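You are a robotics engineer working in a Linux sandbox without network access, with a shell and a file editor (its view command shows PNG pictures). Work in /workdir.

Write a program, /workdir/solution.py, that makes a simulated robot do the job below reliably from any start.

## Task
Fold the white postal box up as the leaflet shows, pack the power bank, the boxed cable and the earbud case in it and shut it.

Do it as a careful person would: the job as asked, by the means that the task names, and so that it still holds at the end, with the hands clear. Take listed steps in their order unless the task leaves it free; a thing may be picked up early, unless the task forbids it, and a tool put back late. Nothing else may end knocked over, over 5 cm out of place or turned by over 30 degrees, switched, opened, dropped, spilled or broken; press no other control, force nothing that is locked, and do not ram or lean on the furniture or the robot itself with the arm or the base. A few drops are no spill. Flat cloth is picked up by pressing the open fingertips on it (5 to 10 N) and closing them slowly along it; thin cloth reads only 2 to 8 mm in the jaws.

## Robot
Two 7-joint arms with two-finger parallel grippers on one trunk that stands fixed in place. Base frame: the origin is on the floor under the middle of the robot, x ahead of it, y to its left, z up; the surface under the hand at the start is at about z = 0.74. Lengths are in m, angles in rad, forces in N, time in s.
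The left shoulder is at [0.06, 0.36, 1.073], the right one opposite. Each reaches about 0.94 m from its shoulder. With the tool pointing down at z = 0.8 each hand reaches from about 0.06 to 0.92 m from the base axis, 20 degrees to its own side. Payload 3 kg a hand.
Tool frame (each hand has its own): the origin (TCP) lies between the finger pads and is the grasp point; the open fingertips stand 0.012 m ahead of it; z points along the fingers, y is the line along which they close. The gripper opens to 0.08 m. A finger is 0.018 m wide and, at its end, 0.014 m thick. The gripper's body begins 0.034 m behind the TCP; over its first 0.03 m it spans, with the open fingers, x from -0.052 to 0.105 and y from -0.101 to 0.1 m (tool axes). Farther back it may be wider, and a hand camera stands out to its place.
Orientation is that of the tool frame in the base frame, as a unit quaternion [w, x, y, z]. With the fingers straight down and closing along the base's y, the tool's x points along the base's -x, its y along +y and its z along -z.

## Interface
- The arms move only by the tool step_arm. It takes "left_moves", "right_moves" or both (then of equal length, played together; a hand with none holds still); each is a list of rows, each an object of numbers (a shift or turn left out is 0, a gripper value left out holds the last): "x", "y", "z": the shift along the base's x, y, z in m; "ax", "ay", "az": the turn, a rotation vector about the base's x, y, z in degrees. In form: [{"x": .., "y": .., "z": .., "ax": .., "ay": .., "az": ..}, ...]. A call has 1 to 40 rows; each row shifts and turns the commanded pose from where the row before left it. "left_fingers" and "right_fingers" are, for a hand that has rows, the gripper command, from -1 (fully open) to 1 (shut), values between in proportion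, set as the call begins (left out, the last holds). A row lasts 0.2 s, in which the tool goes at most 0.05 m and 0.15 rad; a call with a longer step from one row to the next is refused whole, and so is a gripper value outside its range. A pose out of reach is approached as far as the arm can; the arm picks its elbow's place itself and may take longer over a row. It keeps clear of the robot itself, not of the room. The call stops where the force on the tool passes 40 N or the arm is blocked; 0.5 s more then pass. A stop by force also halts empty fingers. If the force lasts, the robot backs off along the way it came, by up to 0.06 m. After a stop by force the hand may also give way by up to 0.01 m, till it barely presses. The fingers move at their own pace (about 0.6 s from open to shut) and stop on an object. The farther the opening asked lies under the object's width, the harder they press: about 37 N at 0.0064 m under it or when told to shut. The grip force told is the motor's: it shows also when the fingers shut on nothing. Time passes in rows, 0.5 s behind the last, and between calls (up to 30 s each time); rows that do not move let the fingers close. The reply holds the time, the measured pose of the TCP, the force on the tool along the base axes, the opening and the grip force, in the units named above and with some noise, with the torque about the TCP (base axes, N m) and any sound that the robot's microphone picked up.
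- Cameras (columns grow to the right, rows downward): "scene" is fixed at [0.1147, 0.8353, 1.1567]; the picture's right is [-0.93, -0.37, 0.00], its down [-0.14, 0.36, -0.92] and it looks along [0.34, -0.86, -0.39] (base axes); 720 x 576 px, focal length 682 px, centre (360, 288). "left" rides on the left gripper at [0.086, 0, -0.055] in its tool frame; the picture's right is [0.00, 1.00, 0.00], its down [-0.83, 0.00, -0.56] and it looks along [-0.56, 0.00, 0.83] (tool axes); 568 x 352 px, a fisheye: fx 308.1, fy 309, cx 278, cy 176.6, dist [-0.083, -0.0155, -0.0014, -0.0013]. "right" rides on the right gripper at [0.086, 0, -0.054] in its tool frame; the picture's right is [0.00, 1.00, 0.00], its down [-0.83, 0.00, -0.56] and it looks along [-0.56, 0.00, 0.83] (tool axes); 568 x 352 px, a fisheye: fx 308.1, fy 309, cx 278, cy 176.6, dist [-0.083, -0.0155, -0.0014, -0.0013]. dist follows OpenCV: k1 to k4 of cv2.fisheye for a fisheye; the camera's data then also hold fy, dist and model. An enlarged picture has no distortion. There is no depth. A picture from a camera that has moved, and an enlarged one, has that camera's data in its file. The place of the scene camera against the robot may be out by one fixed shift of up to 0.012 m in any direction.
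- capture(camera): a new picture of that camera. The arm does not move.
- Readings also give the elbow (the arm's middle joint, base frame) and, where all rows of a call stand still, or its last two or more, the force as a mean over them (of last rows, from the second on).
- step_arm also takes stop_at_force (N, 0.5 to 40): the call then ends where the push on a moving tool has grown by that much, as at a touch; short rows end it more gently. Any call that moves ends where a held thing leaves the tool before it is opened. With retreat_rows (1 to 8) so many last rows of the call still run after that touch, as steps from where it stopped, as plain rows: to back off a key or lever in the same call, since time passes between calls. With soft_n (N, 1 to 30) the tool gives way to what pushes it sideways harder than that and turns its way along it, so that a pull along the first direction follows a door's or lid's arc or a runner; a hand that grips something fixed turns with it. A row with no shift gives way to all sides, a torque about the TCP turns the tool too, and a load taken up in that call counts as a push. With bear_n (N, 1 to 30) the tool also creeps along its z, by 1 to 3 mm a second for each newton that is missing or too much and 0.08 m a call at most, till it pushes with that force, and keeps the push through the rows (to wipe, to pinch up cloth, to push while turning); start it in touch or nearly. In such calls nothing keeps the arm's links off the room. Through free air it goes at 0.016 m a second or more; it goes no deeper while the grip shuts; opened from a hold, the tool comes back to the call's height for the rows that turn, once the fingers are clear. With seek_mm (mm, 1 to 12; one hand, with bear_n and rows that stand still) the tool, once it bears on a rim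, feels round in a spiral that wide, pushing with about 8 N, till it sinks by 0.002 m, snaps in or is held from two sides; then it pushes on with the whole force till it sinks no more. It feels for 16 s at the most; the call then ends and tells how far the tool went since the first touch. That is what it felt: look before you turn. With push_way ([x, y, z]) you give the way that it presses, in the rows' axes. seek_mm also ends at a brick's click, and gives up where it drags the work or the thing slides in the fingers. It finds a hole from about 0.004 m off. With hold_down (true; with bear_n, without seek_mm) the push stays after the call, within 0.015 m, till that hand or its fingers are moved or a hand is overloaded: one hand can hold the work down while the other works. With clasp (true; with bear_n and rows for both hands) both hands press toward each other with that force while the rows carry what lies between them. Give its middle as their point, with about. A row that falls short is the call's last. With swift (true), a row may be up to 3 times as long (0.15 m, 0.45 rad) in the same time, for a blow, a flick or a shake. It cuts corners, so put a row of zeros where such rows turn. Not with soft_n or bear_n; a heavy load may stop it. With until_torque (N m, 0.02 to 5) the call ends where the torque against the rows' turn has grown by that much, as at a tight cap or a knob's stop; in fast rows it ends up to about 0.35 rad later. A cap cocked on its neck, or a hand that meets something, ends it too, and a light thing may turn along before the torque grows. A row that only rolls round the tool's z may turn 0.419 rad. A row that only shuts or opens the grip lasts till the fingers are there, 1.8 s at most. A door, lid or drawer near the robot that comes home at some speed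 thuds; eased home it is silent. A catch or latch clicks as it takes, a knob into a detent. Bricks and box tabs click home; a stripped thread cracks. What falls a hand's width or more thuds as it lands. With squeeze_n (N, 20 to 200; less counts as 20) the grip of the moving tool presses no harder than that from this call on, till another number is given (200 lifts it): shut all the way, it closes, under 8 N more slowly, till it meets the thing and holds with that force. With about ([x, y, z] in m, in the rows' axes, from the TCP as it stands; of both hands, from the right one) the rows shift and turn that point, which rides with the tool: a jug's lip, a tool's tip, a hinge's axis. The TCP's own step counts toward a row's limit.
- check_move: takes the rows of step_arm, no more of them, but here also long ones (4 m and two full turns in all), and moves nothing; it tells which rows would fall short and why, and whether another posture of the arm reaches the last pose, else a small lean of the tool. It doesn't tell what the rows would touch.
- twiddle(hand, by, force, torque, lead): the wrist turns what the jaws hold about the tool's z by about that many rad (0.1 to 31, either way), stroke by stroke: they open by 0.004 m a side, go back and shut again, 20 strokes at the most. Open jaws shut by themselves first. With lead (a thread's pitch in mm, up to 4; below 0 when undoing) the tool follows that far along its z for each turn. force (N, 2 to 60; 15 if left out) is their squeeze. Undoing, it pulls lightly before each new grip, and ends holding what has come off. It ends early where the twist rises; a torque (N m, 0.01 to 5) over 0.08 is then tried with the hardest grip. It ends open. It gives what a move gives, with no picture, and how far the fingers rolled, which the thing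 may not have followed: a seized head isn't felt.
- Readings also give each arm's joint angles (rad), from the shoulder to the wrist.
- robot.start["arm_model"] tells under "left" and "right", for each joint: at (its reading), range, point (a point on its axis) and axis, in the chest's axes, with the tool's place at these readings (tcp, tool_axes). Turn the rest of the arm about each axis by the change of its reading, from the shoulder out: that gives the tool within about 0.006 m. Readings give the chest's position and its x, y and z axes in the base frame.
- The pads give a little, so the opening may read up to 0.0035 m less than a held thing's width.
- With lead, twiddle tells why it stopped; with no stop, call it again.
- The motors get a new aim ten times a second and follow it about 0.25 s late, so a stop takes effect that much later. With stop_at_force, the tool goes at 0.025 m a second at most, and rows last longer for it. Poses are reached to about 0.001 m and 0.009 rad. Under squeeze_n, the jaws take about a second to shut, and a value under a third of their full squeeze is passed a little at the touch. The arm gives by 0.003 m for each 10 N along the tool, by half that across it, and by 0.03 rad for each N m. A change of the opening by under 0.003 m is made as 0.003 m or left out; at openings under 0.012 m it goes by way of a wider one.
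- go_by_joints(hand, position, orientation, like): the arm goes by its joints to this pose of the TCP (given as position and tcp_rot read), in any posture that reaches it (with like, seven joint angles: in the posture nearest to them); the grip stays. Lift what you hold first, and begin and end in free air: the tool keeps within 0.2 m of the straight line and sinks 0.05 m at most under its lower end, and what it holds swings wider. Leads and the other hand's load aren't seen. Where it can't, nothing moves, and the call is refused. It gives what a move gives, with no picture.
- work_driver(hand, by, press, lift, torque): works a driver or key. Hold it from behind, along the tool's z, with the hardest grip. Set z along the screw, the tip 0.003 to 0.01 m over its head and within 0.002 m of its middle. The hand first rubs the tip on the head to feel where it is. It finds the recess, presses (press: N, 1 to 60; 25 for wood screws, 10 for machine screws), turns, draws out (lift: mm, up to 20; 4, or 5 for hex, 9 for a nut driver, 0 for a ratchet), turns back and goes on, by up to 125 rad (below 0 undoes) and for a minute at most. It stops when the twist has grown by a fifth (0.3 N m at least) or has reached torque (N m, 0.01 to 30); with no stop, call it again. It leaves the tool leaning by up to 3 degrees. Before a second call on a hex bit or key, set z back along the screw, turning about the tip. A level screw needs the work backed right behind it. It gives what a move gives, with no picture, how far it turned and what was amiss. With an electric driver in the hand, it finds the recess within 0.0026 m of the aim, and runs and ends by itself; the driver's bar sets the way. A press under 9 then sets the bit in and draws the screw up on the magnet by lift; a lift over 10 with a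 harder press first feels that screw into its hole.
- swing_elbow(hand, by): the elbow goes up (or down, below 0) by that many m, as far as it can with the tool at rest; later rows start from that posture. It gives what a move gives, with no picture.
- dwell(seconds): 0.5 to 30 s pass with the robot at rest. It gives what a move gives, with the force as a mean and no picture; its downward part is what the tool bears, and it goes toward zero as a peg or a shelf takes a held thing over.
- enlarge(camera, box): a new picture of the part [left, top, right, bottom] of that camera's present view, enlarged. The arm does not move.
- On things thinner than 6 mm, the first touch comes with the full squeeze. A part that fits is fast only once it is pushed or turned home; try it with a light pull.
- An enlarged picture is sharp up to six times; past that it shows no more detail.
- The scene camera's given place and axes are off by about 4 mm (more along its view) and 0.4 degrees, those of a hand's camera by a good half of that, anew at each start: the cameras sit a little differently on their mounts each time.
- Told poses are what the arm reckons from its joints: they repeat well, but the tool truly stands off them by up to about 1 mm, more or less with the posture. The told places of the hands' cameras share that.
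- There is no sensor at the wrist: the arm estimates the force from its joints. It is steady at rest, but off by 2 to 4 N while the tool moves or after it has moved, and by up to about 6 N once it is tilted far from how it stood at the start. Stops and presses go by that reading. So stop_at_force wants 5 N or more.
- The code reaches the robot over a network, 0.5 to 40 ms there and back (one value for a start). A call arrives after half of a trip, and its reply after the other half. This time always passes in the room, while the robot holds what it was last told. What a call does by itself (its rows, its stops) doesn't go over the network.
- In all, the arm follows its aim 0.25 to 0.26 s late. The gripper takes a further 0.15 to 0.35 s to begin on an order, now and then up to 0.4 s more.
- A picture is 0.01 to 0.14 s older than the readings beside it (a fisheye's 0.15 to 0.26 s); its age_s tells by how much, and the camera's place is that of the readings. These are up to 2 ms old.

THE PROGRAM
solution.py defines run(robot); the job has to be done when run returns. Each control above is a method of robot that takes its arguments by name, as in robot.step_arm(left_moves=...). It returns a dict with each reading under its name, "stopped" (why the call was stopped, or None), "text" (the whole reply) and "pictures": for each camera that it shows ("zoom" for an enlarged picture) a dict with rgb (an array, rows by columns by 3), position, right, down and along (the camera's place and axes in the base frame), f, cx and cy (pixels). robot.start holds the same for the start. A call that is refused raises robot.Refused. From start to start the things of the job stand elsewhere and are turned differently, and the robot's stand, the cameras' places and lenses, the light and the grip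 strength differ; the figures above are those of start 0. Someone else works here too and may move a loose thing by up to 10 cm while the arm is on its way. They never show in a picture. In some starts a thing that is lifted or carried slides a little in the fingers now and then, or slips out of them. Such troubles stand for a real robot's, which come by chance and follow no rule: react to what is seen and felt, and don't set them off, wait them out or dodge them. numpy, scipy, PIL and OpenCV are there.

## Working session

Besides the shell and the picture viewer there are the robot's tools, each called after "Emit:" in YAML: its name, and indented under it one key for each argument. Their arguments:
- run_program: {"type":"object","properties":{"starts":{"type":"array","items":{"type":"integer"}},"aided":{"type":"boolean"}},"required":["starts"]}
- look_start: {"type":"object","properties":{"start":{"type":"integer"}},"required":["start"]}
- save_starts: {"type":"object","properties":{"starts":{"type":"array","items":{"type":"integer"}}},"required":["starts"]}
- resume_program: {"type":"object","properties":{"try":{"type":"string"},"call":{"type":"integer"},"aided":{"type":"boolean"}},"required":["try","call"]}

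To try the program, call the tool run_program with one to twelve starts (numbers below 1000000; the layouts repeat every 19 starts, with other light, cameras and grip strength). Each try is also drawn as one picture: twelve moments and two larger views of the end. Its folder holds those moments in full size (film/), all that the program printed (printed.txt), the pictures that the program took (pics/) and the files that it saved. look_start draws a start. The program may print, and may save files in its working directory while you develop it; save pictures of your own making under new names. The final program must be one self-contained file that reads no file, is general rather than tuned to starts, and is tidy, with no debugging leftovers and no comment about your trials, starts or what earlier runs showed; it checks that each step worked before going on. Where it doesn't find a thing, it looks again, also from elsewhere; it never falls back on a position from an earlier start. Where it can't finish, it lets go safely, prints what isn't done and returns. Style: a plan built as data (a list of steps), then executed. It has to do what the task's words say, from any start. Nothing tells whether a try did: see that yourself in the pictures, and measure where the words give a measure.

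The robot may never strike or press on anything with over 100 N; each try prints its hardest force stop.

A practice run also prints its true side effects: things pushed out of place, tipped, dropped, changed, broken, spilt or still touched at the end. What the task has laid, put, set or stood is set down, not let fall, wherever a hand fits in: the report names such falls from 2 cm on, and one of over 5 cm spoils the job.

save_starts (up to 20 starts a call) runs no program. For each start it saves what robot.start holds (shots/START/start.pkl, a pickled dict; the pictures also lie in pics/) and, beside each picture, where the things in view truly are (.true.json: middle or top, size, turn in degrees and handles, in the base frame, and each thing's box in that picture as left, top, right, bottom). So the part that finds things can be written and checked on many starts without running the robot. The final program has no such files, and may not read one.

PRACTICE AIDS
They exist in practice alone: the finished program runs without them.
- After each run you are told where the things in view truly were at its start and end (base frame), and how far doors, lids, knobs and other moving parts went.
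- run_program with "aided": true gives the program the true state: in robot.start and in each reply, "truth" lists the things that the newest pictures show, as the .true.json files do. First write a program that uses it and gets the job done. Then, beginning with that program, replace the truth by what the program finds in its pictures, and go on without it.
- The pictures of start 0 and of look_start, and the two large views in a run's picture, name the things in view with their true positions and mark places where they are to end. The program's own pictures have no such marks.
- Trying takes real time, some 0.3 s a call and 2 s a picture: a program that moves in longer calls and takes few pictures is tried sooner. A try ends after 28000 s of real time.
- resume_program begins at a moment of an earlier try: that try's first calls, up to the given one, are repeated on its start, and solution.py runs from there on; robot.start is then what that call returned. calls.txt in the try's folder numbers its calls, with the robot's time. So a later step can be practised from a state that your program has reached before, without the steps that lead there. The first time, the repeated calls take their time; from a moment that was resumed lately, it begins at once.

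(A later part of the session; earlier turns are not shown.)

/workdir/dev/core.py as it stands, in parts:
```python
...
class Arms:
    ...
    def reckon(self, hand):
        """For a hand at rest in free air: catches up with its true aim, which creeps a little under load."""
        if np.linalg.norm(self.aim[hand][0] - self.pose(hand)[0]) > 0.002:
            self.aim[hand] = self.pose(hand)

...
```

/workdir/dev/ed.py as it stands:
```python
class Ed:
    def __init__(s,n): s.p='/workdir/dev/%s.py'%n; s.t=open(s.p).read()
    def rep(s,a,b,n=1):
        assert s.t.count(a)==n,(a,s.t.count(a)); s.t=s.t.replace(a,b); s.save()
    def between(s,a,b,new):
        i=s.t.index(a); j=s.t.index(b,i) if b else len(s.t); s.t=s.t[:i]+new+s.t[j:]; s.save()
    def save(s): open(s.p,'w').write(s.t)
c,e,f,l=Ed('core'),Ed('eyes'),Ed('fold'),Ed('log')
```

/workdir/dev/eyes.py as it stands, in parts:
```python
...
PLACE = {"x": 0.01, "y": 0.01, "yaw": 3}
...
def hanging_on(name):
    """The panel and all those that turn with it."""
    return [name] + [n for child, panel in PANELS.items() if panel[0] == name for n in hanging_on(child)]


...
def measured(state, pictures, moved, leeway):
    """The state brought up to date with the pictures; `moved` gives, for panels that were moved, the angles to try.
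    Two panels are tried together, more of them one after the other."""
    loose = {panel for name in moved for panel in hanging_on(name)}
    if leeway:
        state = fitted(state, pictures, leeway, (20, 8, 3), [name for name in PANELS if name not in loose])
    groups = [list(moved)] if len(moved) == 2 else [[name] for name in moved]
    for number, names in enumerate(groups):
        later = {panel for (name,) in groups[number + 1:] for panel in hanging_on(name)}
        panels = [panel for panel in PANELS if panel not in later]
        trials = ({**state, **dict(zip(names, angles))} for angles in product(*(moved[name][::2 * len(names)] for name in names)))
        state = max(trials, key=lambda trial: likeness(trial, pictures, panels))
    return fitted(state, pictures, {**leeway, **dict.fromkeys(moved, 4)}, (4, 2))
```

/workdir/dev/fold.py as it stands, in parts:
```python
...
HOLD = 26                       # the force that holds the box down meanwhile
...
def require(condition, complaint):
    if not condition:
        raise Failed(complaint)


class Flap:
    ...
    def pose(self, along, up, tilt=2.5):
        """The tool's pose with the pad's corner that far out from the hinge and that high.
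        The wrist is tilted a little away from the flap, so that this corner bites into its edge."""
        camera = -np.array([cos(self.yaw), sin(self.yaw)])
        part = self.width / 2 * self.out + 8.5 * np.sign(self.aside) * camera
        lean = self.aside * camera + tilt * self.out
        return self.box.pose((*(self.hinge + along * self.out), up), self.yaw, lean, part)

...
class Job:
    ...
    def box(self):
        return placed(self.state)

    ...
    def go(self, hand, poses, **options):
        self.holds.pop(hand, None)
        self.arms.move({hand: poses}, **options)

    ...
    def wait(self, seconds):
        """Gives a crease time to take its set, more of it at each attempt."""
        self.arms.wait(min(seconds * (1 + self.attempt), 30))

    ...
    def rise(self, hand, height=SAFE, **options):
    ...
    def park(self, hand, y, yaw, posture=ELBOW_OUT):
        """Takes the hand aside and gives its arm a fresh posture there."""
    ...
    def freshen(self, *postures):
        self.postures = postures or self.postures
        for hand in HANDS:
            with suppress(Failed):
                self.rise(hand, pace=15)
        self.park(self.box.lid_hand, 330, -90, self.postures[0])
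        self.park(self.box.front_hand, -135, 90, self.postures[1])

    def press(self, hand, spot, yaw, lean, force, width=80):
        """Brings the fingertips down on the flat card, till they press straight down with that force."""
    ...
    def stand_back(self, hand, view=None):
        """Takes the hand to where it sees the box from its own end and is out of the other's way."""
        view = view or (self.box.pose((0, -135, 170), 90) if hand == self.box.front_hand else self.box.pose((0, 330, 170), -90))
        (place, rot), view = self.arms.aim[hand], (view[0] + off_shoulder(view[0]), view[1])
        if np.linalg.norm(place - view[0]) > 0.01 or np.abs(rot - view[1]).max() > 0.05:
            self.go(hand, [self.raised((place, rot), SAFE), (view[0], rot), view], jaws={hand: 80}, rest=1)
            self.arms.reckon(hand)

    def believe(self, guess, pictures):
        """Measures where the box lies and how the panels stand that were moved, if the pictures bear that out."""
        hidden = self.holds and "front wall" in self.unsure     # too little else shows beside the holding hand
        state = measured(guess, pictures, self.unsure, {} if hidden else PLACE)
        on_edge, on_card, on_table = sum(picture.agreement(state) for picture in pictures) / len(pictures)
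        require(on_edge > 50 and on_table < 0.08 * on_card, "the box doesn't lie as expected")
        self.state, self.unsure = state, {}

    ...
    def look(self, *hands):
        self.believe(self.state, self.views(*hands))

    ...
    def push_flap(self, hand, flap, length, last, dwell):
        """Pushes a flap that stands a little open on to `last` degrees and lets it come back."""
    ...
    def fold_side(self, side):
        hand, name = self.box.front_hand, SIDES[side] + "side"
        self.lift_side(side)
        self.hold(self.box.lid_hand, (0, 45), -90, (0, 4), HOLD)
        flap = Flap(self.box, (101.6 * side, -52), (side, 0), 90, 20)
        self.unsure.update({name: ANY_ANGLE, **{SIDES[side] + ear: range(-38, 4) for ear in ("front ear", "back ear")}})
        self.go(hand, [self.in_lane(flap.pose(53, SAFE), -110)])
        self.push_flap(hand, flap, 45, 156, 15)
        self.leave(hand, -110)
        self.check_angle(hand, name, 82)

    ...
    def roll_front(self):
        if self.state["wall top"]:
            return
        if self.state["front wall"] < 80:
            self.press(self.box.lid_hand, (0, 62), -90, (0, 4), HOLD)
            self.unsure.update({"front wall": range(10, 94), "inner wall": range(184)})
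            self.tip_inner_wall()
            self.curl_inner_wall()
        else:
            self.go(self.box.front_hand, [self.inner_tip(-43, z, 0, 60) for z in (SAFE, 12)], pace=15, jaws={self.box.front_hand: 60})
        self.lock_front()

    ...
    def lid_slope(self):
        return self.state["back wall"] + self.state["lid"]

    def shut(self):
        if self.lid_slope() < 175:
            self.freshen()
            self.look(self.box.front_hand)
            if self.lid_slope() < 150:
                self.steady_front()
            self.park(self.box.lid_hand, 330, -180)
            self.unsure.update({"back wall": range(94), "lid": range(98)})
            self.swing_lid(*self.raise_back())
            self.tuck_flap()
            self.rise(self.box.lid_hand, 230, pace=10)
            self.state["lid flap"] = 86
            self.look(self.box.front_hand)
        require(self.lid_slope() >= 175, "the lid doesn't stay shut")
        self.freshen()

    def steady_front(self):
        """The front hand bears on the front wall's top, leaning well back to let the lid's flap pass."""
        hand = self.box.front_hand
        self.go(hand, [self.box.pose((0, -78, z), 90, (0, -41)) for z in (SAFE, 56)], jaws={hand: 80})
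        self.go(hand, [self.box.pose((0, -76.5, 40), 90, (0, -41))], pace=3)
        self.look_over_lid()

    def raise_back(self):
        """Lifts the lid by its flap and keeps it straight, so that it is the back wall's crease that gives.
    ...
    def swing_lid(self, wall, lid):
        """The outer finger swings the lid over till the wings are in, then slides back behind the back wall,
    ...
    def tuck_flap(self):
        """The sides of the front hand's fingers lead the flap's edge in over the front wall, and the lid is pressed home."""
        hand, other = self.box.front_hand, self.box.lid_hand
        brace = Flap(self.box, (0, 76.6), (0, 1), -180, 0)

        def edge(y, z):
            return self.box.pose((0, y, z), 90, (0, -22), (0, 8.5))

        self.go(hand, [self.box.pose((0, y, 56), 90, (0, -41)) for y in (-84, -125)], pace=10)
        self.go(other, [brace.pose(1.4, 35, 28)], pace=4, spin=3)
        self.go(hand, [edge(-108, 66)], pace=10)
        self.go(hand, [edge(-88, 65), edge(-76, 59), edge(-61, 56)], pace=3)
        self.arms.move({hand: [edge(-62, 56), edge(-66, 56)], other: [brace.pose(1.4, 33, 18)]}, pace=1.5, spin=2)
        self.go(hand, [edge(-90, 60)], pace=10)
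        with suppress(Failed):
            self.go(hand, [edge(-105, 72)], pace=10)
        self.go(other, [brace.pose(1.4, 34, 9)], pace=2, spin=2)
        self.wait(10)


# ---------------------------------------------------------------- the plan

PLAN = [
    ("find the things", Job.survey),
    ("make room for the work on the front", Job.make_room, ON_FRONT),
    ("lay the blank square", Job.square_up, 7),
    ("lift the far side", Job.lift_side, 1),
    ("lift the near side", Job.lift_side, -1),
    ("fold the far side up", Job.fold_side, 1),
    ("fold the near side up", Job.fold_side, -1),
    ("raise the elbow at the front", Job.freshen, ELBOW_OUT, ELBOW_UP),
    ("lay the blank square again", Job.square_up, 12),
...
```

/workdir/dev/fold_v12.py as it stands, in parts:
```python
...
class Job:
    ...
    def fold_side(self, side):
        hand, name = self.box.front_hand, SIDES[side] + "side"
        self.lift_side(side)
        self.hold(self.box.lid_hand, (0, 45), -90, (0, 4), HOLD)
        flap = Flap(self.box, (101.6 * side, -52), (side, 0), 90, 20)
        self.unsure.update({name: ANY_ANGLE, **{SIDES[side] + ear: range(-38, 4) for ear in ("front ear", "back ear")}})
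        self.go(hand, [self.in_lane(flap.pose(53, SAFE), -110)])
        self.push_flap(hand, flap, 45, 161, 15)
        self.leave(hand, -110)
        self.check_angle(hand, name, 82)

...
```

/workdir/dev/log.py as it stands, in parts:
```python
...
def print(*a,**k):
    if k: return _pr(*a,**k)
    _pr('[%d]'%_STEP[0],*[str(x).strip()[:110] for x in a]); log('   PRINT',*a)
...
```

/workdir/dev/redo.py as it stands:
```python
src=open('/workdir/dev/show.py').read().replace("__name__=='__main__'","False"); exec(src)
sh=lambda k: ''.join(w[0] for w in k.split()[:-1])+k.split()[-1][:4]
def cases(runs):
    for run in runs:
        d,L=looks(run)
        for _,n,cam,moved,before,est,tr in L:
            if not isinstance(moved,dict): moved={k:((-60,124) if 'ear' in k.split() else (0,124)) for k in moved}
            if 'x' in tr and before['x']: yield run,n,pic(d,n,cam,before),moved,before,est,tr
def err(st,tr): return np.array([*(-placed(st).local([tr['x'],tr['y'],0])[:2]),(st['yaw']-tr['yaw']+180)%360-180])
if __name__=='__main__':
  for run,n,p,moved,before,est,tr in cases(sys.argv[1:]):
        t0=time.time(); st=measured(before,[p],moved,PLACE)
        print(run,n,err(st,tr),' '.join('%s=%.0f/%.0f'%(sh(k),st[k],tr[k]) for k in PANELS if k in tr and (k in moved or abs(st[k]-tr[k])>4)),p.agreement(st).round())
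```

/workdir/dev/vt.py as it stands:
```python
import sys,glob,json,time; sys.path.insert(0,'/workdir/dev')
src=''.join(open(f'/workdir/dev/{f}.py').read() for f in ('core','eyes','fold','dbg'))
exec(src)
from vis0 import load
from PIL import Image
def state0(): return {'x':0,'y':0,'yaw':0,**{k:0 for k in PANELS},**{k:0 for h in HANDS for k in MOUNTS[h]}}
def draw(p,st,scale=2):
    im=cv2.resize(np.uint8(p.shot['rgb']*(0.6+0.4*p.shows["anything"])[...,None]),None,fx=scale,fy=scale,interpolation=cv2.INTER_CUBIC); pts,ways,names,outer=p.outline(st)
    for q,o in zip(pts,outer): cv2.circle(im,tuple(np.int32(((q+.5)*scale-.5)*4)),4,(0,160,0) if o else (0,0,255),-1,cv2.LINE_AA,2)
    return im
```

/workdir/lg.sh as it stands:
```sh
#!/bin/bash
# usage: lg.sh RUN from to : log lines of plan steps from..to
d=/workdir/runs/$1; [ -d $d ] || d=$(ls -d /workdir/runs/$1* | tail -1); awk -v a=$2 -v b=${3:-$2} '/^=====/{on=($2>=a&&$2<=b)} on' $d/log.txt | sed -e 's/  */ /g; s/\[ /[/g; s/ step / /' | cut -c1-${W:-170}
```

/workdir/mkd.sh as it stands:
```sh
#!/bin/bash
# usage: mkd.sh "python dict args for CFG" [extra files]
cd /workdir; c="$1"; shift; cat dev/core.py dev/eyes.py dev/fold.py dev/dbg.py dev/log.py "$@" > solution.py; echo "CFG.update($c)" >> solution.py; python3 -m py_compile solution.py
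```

View /workdir/runs/142_start38/film.png

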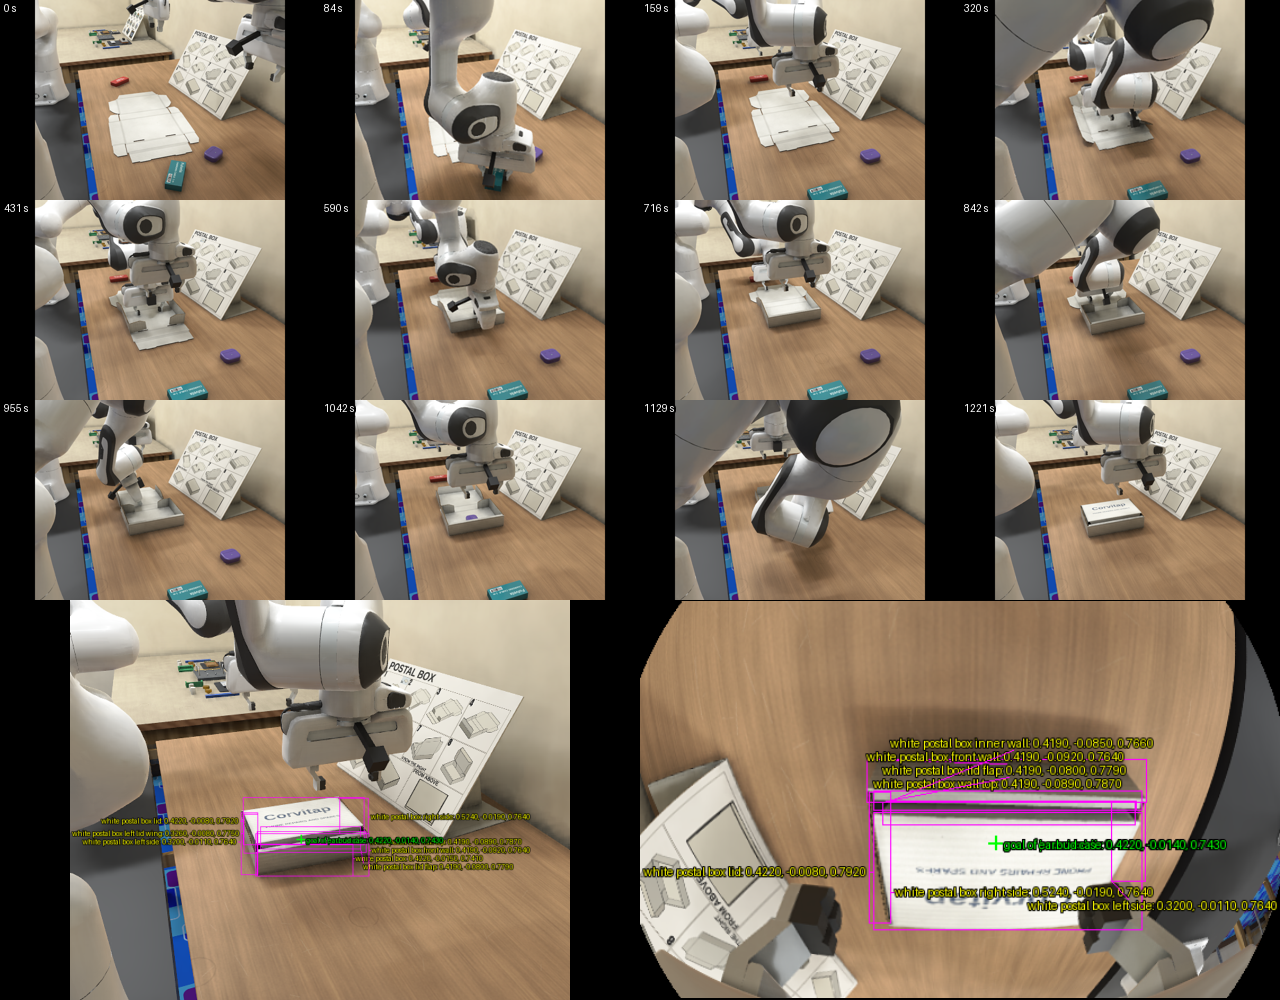

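```bash
cd /workdir && W=150 ./lg.sh 142_start17 27 | sed -e 's/ e[0-9][0-9] j.*//' | grep -E 'lflap|\*L \[[-0-9. ]* 2[3-7][0-9.]* [0-9]\.|2[34][0-9.]* 2[0-9]' | sed -e 's/W \[[^]]*\] //' | tail -48; echo; for s in 55 9 47 38; do echo -- $s; W=150 ./lg.sh 142_start$s 27 | sed -e 's/ e[0-9][0-9] j.*//' | grep -E 'lflap|\*L \[[-0-9. ]* 2[3-7][0-9.]* [0-9]\.|2[34][0-9.]* 2[0-9]' | sed -e 's/W \[[^]]*\] //'; done; cat dev/redo3.py | head -40
```

```text
552 t924 F[-2 -7 23] o70 *L [13.3 269.6 5.2] F[-2 14 4] o60
553 t929 F[-1 -8 24] o70 *L [13.1 243.8 28.8] F[-1 2 -2] o60
 LOOK (558, 'right') [-1.3 0.4 -0.2] lflap=-1/0 | x 0.5601 y 0.0553 yaw 181.45
 AGREE [240.5 22429. 79. ]
 AGREE [242.1 22739. 100. ]
571 t951 F[1 -4 23] o70 *L [13.1 276.7 5.4] F[-4 3 9] o60
572 t951 F[1 -4 23] o70 *L [13.6 276.3 5.4] F[-2 1 4] o60 d[1. 0.7 1. ]
573 t952 F[1 -3 23] o70 *L [13.3 271.2 5.4] F[0 3 2] o60 d[0.6 1.1 1. ]
574 t953 F[1 -4 24] o70 *L [13.6 270. 5.4] F[-2 7 2] o60
575 t954 F[1 -3 23] o70 *L [13.7 269.8 5.4] F[-3 11 6] o60
 LOOK (581, 'right') [-0.6 0.5 -0.3] lflap=-1/0 | x 0.5600 y 0.0558 yaw 181.57
 AGREE [248.3 22874. 103. ]
619 t1018 F[-1 -1 24] o70 *L [12.9 276.8 5.2] F[-2 2 9] o60
620 t1019 F[-1 0 24] o70 *L [13. 276.8 5.3] F[-1 2 4] o60
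621 t1020 F[-1 -1 24] o70 *L [12.8 271.1 5.3] F[0 1 1] o60
622 t1021 F[0 -1 24] o70 *L [13. 270.5 5.3] F[-1 6 4] o60
623 t1022 F[0 -1 24] o70 *L [13.1 269.8 5.5] F[-2 13 6] o60
624 t1023 F[-1 -1 24] o70 *L [13.2 269.6 5.5] F[-2 13 5] o60
625 t1028 F[-3 -7 25] o70 *L [13.7 242.7 26.6] F[-1 1 -2] o60 d[1.1 1. -0.3]
 LOOK (630, 'right') [-1. 0.2 -0.2] lflap=-1/0 | x 0.5591 y 0.0580 yaw 182.09
 AGREE [243. 22298. 70.]
 AGREE [247.5 22508. 85. ]
644 t1050 F[1 -2 23] o70 *L [13.1 277.1 5.3] F[-4 2 10] o60
645 t1051 F[1 -2 23] o70 *L [13.1 277.1 5.4] F[-2 0 7] o60
646 t1052 F[1 -2 23] o70 *L [13.8 272.3 5.4] F[-1 4 5] o60
647 t1053 F[1 -2 23] o70 *L [13.6 270.2 5.2] F[0 5 2] o60
648 t1054 F[1 -2 23] o70 *L [13.7 270. 5.1] F[-3 10 6] o60
649 t1059 F[0 -5 25] o70 *L [13.8 244.6 27.7] F[-1 1 -1] o60 d[1.2 1.4 -0.7]
 LOOK (654, 'right') [0.8 0.5 -0.4] lflap=-1/0 | x 0.5597 y 0.0589 yaw 182.01
 AGREE [238.7 22673. 62. ]
 AGREE [240. 22534. 93.]
668 t1083 F[-2 -3 24] o70 *L [12.1 276.6 5.3] F[-2 1 7] o60
669 t1084 F[-2 -3 24] o70 *L [12.1 276.6 5.4] F[0 1 3] o60
670 t1085 F[-2 -3 24] o70 *L [12.3 272. 5.6] F[2 2 2] o60 d[-0.4 1.8 1.2]
671 t1086 F[-2 -3 24] o70 *L [12.4 270.5 5.2] F[-1 7 5] o60
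672 t1087 F[-2 -3 24] o70 *L [12.4 270.3 5.2] F[-2 10 5] o60
673 t1088 F[-2 -3 24] o70 *L [12.4 270.2 5.2] F[0 12 5] o60
 LOOK (679, 'right') [-0.8 0.9 -0.3] lflap=-1/0 | x 0.5574 y 0.0597 yaw 182.34
 AGREE [238.7 22347. 90. ]
 AGREE [239.4 22344. 97. ]
717 t1152 F[1 -3 25] o70 *L [12.2 275.3 5.4] F[-3 0 6] o60
718 t1152 F[0 -4 25] o70 *L [12.4 275.9 5.6] F[0 0 1] o60
719 t1154 F[0 -4 25] o70 *L [12.7 270.5 5.8] F[0 2 -2] o60
720 t1154 F[0 -4 25] o70 *L [12.7 270. 5.3] F[-1 7 1] o60
721 t1155 F[0 -4 25] o70 *L [12.9 269.7 5.3] F[-4 13 4] o61
722 t1156 F[0 -4 25] o70 *L [13.3 269.3 5.4] F[-3 15 2] o61
 LOOK (728, 'right') [-0.4 1.7 -0.3] lflap=23/25 | x 0.5558 y 0.0614 yaw 183.16
 AGREE [246.7 20614. 100. ]

-- 55
595 t1054 F[0 2 22] o69 *L [11.8 276.4 4.9] F[-1 3 5] o59
596 t1054 F[0 2 22] o69 *L [11.8 276.4 4.9] F[0 3 3] o59
597 t1055 F[0 2 22] o69 *L [12.2 272.2 5. ] F[1 6 2] o60
598 t1056 F[0 2 22] o69 *L [12.2 271.7 5. ] F[-2 12 6] o60
599 t1057 F[-1 -1 23] o69 *L [12.4 270.4 4.9] F[-1 15 7] o60
600 t1058 F[-1 -2 23] o69 *L [12.9 270. 4.9] F[-2 17 7] o60
601 t1059 F[-2 -3 23] o69 *L [12.9 269.8 4.9] F[0 18 7] o60
 LOOK (607, 'right') [-1.7 -1.3 0. ] lflap=23/25 | x 0.5598 y 0.0401 yaw 180.16
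-- 9
637 t1176 *L [13.3 275.7 4.9] F[-1 2 7] o60 F[2 2 24] o70
638 t1177 *L [13.3 275.8 4.9] F[0 2 6] o60 F[2 2 24] o70
639 t1178 *L [12.8 270.4 5.1] F[-1 3 6] o60 F[2 2 24] o70
640 t1179 *L [12.9 269.5 5.1] F[-2 9 7] o60 F[2 2 24] o70
641 t1180 *L [13.2 268.3 5.1] F[-2 14 9] o61 F[2 -1 24] o70
642 t1185 *L [12.5 242.3 27.6] F[-1 0 0] o60 F[2 -2 24] o70
 LOOK (647, 'left') [-1.1 0.9 0.1] lflap=1/1 | x 0.3614 y -0.2036 yaw 0.31
659 t1205 *L [12. 275.9 5.1] F[-2 2 10] o60 F[3 0 26] o70
660 t1206 *L [12. 276. 5.2] F[-1 1 5] o60 F[3 0 26] o70
661 t1207 *L [12.6 270.7 5.1] F[-1 3 4] o60 F[3 0 26] o70
662 t1208 *L [12.8 269.5 5.2] F[-1 8 5] o61 F[3 0 26] o70
663 t1208 *L [12.9 269.1 5.1] F[-2 16 10] o61 F[3 0 26] o70
664 t1214 *L [12. 245.6 28.6] F[1 9 5] o61 F[0 -9 28] o70
 LOOK (669, 'left') [-1.4 0.6 0.2] lflap=30/31 | x 0.3589 y -0.2072 yaw -0.34
-- 47
554 t1029 *L [12.9 276.9 5.2] F[1 0 9] o60 F[-1 -1 24] o70
555 t1030 *L [12.9 276.9 5.3] F[2 -2 3] o60 d[0.3 1.2 1. ] F[-1 -1 24] o70
556 t1031 *L [13.1 271.5 5.5] F[1 1 5] o60 F[-1 0 24] o70
557 t1032 *L [12.9 270.2 5.3] F[1 7 3] o61 F[-1 -1 24] o70
558 t1033 *L [12.9 269.9 5.3] F[1 11 5] o61 F[-1 -2 24] o70
559 t1038 *L [14.6 251.6 30.8] F[0 24 20] o66 F[-2 -12 26] o70
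 LOOK (564, 'left') [-0.3 0.3 0.1] lflap=20/20 fbear=86/92 | x 0.3575 y -0.2066 yaw -0.52
 AGREE [249.1 20245. 112. ]
-- 38
543 t962 *L [11.8 276.1 5. ] F[-3 1 9] o60 F[1 -2 25] o70
544 t963 *L [11.9 276. 5.1] F[-1 0 4] o60 F[1 -2 25] o70
545 t964 *L [12.9 271.7 5.2] F[1 4 1] o60 d[0.3 1.5 1.1] F[1 -2 25] o70
546 t965 *L [12.9 271.3 5.1] F[-1 11 6] o60 F[1 -2 25] o70
547 t965 *L [13.3 270.9 5.1] F[0 12 4] o62 F[1 -3 25] o70
 LOOK (553, 'left') [-2.5 -0.6 -0.3] lflap=22/23 | x 0.4225 y -0.0070 yaw -2.29
exec(open('/workdir/dev/redo.py').read().split('if __name__==')[0])
for run in sys.argv[1:]:
    prev=None; o=[]
    for _,n,p,moved,before,est,tr in cases([run]):
        if not moved: prev=est,tr; continue
        if not prev or len(moved)==2 and 'lid' in moved or 'inner wall' in moved and moved['inner wall'][1]==120: break
        before={**before,**{k:prev[0][k] for k in ('x','y','yaw')}}
        if 'front wall' in moved: moved={'front wall': (0, 70), 'inner wall': (0, 44)}
        st=measured(before,[p],moved,True); k=list(moved)[0]; mv=err({**est,**prev[1]},tr)
        o.append('%s %.0f(%.0f)/%.0f'%(sh(k),st[k],est[k],tr.get(k,-99))+(' mv%s'%mv if abs(mv[:2]).max()>1.5 else '')+(' e%s'%err(st,tr) if abs(err(st,tr)[:2]).max()>2.5 else ''))
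    print(run,'; '.join(o))
```

```bash
cd /workdir && cat dev/x12.py; cat dev/strokes.py; cat res.sh; cat dev/redo.py | head -50
```

```text
def lift_side(self,side):
    global PUSH
    name = SIDES[side] + "side"
    for V in CFG['variants']:
        P={**dict(ramp=1/6,shift=0,tilt=2.5,aside=22,push=15,hold=26,y=-32,hy=28,hx=0,hl=20,cuts=[0,6,8,10,24],pace=6,cap=6,swap=1,post=None,width=80,step=2.5,lead=.25),**V}; o=[]
        s=P['swap']; hand,other=(self.box.front_hand,self.box.lid_hand)[::s]
        if P['post']: self.freshen(*P['post'])
        self.holds.clear(); Flap.pose.__defaults__=(P['tilt'],); PUSH=P['push']
        self.hold(other, (-side*P['hx'], s*P['hy']), -90*s, (0, s*P['hl']), P['hold'])
        flap = Flap(self.box, (101.6 * side, s*P['y']), (side, 0), 90*s, P['aside'], P['width'])
        self.unsure[name] = ANY_ANGLE
        self.go(hand, [self.in_lane(flap.pose(51, SAFE), -120*s)])
        edges=[chain([45], [a]) for a in steps(0, 60, P['step'])]
        length, give, path = edges[0][0], 0.45 * PUSH, []
        inset = self.meet_edge(hand, flap, length)
        more,side_=0,0
        def at(along,up,slope):
            deep, lead = give + min(slope * P['ramp'], P['cap']) + more, min(slope * P['lead'], 4)
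            flap.hinge=np.array([101.6*side,s*(P['y']+P['shift']*min(slope/8,1))+side_])
            return flap.pose(along - deep * cos(slope) - lead * sin(slope) + give - inset, up - deep * sin(slope) + lead * cos(slope) - 0.5)
        cuts=P['cuts']; up=edges[-1][1]
        for i,k in zip(cuts,cuts[1:]):
            self.go(hand,[at(*e) for e in edges[i+1:k+1] or [edges[k]]],pace=P['pace'])
            self.robot.capture(camera='scene'); tr=true_state(self); b=Frame(tr['x'],tr['y'],tr['yaw']) if 'x' in tr else self.box
            ang=tr.get(name,-1); f2=Flap(b,flap.hinge,flap.out,flap.yaw,flap.aside,flap.width); x,z=f2.corner(self.arms.pose(hand)); z-=HALF
            F=self.arms.force(hand); fo,fz=F@flap.outward,F[2]
            if ang<2 and k>2: o.append('SLIP'); break
            o.append('%.1f r%.1f t%.1f F%.0f,%.0f,%.0f H%s'%(ang,x*cos(ang)+z*sin(ang),-x*sin(ang)+z*cos(ang),fo*cos(ang)+fz*sin(ang),-fo*sin(ang)+fz*cos(ang),F@self.box.axes[:,1],np.int32(self.arms.force(other)@self.box.axes)))
            T=self.robot.fresh; k_=[k for k in T if _name(k,self.box.mirror)==name and 'now' in T[k]]
            o[-1]+=' hz%.1f tilt%s box%s\n'%(1000*(T[k_[0]]['pivot'][2]-TABLE_Z) if k_ else -1,T.get('white postal box',{}).get('tilt'),np.array([*self.box.local(b.origin)[:2],b.yaw-self.box.yaw]))
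            if P.get('want') and k<=P.get('upto',4):
                more+=np.clip(0.5*(P['want']-fo),-2,3); side_+=0.4*(F@self.box.axes[:,1])
        _pr('more %.1f side %.1f'%(more,side_),{k:v for k,v in V.items() if k not in('post','cuts')},' | '.join(o))
        self.go(hand, [flap.pose(length + 6, 0.7 * up)], pace=10)
        self.leave(hand, -120*s)
        self.look(hand)
        if self.state[name]>3: break
_ls=lift_side
def lift_side(self,side):
    for s in CFG.get('sides',[side]): _ls(self,s)
Job.lift_side=lift_side; TRIES=1
import sys,re,glob,numpy as np
for run in sys.argv[1:]:
  for d in sorted(glob.glob(f'/workdir/runs/{run}*')):
    step=None; out={}; prev=None
    for line in open(d+'/log.txt'):
        if line.startswith('====='): step={'far side':3,'near side':4,'front':10,'far wing':20,'near wing':23,"lid's flap":26}.get(line.split('lift the ')[-1].split(' call')[0]); prev=None; continue
        if step not in (3,4,10,20,23,26): continue
        hand='W' if step<11 else 'L'
        m=re.search(r'\*%s\[([^]]*)\] F\[([^]]*)\]'%hand,line.replace(hand+' [',hand+'['))
        if m:
            p=np.array(m[1].split(),float); F=np.array(m[2].split(),float)
            if prev is not None and prev[0][2]<9 and 15<p[2]<50:
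                k=0 if step in(3,4,20,23) else 1
                out.setdefault(step,[]).append('%d,%d>%d,%d(%d)'%(abs(prev[1][k]),prev[1][2],abs(F[k]),F[2],F[1-k]))
            prev=p,F
        if 'passed its limit' in line and 'PRINT' in line: out.setdefault(step,[]).append('STOP')
        m=re.search(r'LOOK.*? (fside|nside|iwall|fwing|nwing|lflap)=(\S+)',line)
        if m and out.get(step) and out[step][-1][0]!='=': out[step].append('='+m[2])
    if len(sys.argv)>1 and out: print(d.split('/')[-1],*['| %d: '%k+' '.join(v) for k,v in out.items()])
#!/bin/bash
# usage: res.sh RUN STEP "cfg" [extra]  -> builds solution.py resuming at plan step STEP of that run; prints the call
cd /workdir; d=runs/$1; [ -d $d ] || d=$(ls -d runs/$1* | tail -1); st=$2; c="$3"; shift 3; ./mkd.sh "first=$st,$c" "$@"
python3 - $d/st$st.pkl <<'P'
import sys,base64,zlib,pickle
b=open(sys.argv[1],'rb').read(); open('solution.py','a').write("CFG['state']=%r\n"%base64.b64encode(zlib.compress(b)).decode()); print(sys.argv[1],'call',pickle.loads(b)['call'])
P
src=open('/workdir/dev/show.py').read().replace("__name__=='__main__'","False"); exec(src)
sh=lambda k: ''.join(w[0] for w in k.split()[:-1])+k.split()[-1][:4]
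def cases(runs):
    for run in runs:
        d,L=looks(run)
        for _,n,cam,moved,before,est,tr in L:
            if not isinstance(moved,dict): moved={k:((-60,124) if 'ear' in k.split() else (0,124)) for k in moved}
            if 'x' in tr and before['x']: yield run,n,pic(d,n,cam,before),moved,before,est,tr
def err(st,tr): return np.array([*(-placed(st).local([tr['x'],tr['y'],0])[:2]),(st['yaw']-tr['yaw']+180)%360-180])
if __name__=='__main__':
  for run,n,p,moved,before,est,tr in cases(sys.argv[1:]):
        t0=time.time(); st=measured(before,[p],moved,PLACE)
        print(run,n,err(st,tr),' '.join('%s=%.0f/%.0f'%(sh(k),st[k],tr[k]) for k in PANELS if k in tr and (k in moved or abs(st[k]-tr[k])>4)),p.agreement(st).round())
```

```bash
cd /workdir && cp dev/fold.py dev/fold_v13.py && cp dev/eyes.py dev/eyes_v13.py && python3 - <<'E'
exec(open('/workdir/dev/ed.py').read())
f.rep("self.push_flap(hand, flap, 45, 156, 15)","self.push_flap(hand, flap, 45, 161, 15)")
f.rep("""        if self.state["front wall"] < 80:
            self.press(self.box.lid_hand, (0, 62), -90, (0, 4), HOLD)
            self.unsure.update({"front wall": range(10, 94), "inner wall": range(184)})
""","""        self.unsure.update({"far side": range(66, 94), "near side": range(66, 94), "front wall": range(10, 94), "inner wall": range(184)})
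        if self.state["front wall"] < 80 or self.state["inner wall"] < 100:
            self.press(self.box.lid_hand, (0, 62), -90, (0, 4), HOLD)
""")
e.rep("""    Two panels are tried together, more of them one after the other.\"\"\"""","""    An even number of panels is tried pair by pair, an odd one panel by panel.\"\"\"""")
e.rep("""    groups = [list(moved)] if len(moved) == 2 else [[name] for name in moved]
""","""    groups = list(zip(*[iter(moved)] * (2 - len(moved) % 2)))
""")
e.rep("for (name,) in groups[number + 1:] for panel in hanging_on(name)}","for group in groups[number + 1:] for name in group for panel in hanging_on(name)}")
E
cat dev/show.py | head -40
cat > dev/t5.py <<'E'
exec(open('/workdir/dev/redo.py').read().split('if __name__==')[0])
for run,n,p,moved,before,est,tr in cases(sys.argv[1:]):
    if 'lid' in moved and 'back wall' in moved:
        o=[]
        for lw in (PLACE,{}):
            for pre in ({},{'back wall':88,'lid':92}):
                st=measured({**before,**pre},[p],moved,lw); o.append('%s %.0f+%.0f=%.0f'%(err(st,tr),st['back wall'],st['lid'],st['back wall']+st['lid']))
        print(run,'true %.0f+%.0f=%.1f'%(tr['back wall'],tr['lid'],tr['back wall']+tr['lid']),' | '.join(o))
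E
python3 dev/t5.py 142_start9 142_start17 142_start47 142_start55 142_start38 138_start37 138_start41 138_start48 138_start51 138_start16
```

```text
exec(open('/workdir/dev/vt.py').read())
import pickle
def looks(run):
    d=(glob.glob(f'/workdir/runs/{run}') or sorted(glob.glob(f'/workdir/runs/{run}*')))[-1]; R=pickle.load(open(d+'/rec.pkl','rb'))
    fs=sorted([f[:-4] for f in glob.glob(d+'/pics/*.png') if 'scene' not in f and '/000_' not in f],key=lambda f:int(f.split('/')[-1].split('_')[0]))
    for r,f in zip([r for r in R if r[0]=='pic'],fs): FILES[d,r[1]]=f; TRUTH[d,r[1]]=r[3]; POSES[d,r[1]]=r[4] if len(r)>4 else None; assert f.endswith(r[2])
    return d,[r for r in R if r[0]=='look']
FILES={}; POSES={}; TRUTH={}
def pic(d,n,cam=None,st=None):
    f=FILES[d,n]; h=f.split('_')[-1]; P=POSES[d,n]
    if not P: return Picture(h,load(f),state0(),[])
    class A: pose=staticmethod(lambda k:P[k]); opening=staticmethod(lambda k:80)
    class R: capture=staticmethod(lambda camera:{'pictures':{camera:load(f)}})
    j=Job.__new__(Job); j.arms=A; j.robot=R; j.state=st or state0(); return j.picture(h)
if __name__=='__main__':
    d,L=looks(sys.argv[1]); ims=[]; mode=sys.argv[2]; sc=1.4
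    for _,n,cam,moved,before,est,tr in L:
        if str(n) in sys.argv[3:]:
            p=pic(d,n,cam); im=draw(p,est if mode=='e' else {**est,**tr},sc) if mode!='r' else cv2.resize(p.shot['rgb'],None,fx=sc,fy=sc,interpolation=cv2.INTER_CUBIC)
            cv2.putText(im,str(n),(5,20),0,0.7,(255,255,0),2); ims.append(im)
    if len(ims)%2: ims.append(ims[0]*0)
    Image.fromarray(np.vstack([np.hstack(ims[i:i+2]) for i in range(0,len(ims),2)])).save('/workdir/pics/t.png')
142_start9 true 87+92=178.7 [-1.2 16.5  0.1] 104+73=178 | [-1.2 16.4  0.1] 104+73=178 | [-2.4  1.9 -0.2] 89+91=180 | [-2.4  1.9 -0.2] 89+91=180
142_start17 true 87+93=179.9 [-0.5 13.4 -0.1] 102+76=179 | [-0.5 13.4 -0.2] 102+76=179 | [-2.3  3.1 -0.2] 91+99=189 | [-2.3  3.1 -0.2] 91+99=189
142_start47 true 88+93=180.5 [-2.9 12.4 -0.2] 98+108=206 | [-2.9 12.4 -0.2] 98+108=206 | [-1.   2.2 -0.2] 87+108=195 | [-1.   2.2 -0.2] 87+108=195
142_start55 true 87+92=178.6 [ 0.6 14.4  0.2] 102+75=178 | [ 0.5 14.4  0.2] 102+76=178 | [-0.3  2.4  0.2] 94+85=179 | [-0.3  2.4  0.2] 94+85=179
142_start38 true 87+89=175.7 [-2.1 20.1 -0.3] 105+71=175 | [-2.1 20.1 -0.3] 105+71=175 | [-2.8  8.1  0.1] 98+77=175 | [-2.8  8.1  0.1] 98+77=175
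138_start37 true 87+92=178.8 [ 0.2 13.   0.2] 103+74=177 | [ 0.2 12.9  0.2] 103+74=177 | [ 0.2  6.2 -0. ] 97+81=178 | [ 0.2  6.2 -0. ] 97+81=178
138_start41 true 87+91=178.4 [-1.1 16.9  0.3] 104+73=177 | [-1.1 16.9  0.3] 104+73=177 | [-2.2  5.6  0.5] 93+84=177 | [-2.2  5.6  0.5] 93+84=177
138_start48 true 87+92=179.6 [-1.7 14.6 -0.6] 104+74=178 | [-1.8 14.6 -0.6] 104+74=178 | [-2.   2.6  0.4] 92+86=178 | [-2.   2.6  0.4] 92+86=178
138_start51 true 87+93=180.3 [-0.5 14.1 -0.2] 102+77=179 | [-0.8 14.1 -0.2] 102+78=179 | [-1.   2.5  0.2] 88+93=180 | [-1.   2.5  0.2] 88+93=180
138_start16 true 87+94=180.8 [-0.3  1.1  0.5] 85+95=180 | [-0.3  1.1  0.5] 85+95=180 | [1.2 3.3 0.3] 88+92=180 | [1.2 3.3 0.3] 88+92=180
```

```bash
cd /workdir && python3 - <<'E'
exec(open('/workdir/dev/ed.py').read())
f.rep("""        hidden = self.holds and "front wall" in self.unsure     # too little else shows beside the holding hand
""","""        hidden = "lid" in self.unsure or self.holds and "front wall" in self.unsure     # too little else shows to place the box by
""")
f.between("    def shut(self):","    def steady_front",'''    def shut(self):
        self.freshen()
        self.look(self.box.front_hand)
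        if self.lid_slope() < 150:
            self.steady_front()
        self.unsure.update({"back wall": range(94), "lid": range(98)})
        if self.lid_slope() < 168:
            self.park(self.box.lid_hand, 330, -180)
            self.swing_lid(*self.raise_back())
            self.tuck_flap()
        self.press_lid()
        self.state["lid flap"] = 86
        self.look(self.box.front_hand)
        require(self.lid_slope() >= 174, "the lid doesn't stay shut")
        self.freshen()

''')
f.rep("""        \"\"\"The sides of the front hand's fingers lead the flap's edge in over the front wall, and the lid is pressed home.\"\"\"""","""        \"\"\"The sides of the front hand's fingers lead the flap's edge in over the front wall, and the lid is lowered.\"\"\"""")
f.rep("""        self.go(other, [brace.pose(1.4, 34, 9)], pace=2, spin=2)
        self.wait(10)
""","""        self.go(other, [brace.pose(1.4, 34, 9)], pace=2, spin=2)
        self.wait(10)
        self.rise(other, 230, pace=10)

    def press_lid(self):
        \"\"\"Presses the lid down near its front edge, till it lies level with the walls.\"\"\"
        hand = self.box.front_hand
        self.stand_back(self.box.lid_hand)
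        self.rise(hand, 100)
        self.go(hand, [self.box.pose((0, -45, z), 90) for z in (100, 85)], rest=1)
        self.arms.reckon(hand)
        self.go(hand, [self.box.pose((0, -45, 45), 90)], pace=3, stop_at_force=15)
        self.wait(10)
        self.rise(hand, pace=5)
""")
E
./mkd.sh "last=99"
```

```text
(no output)
```

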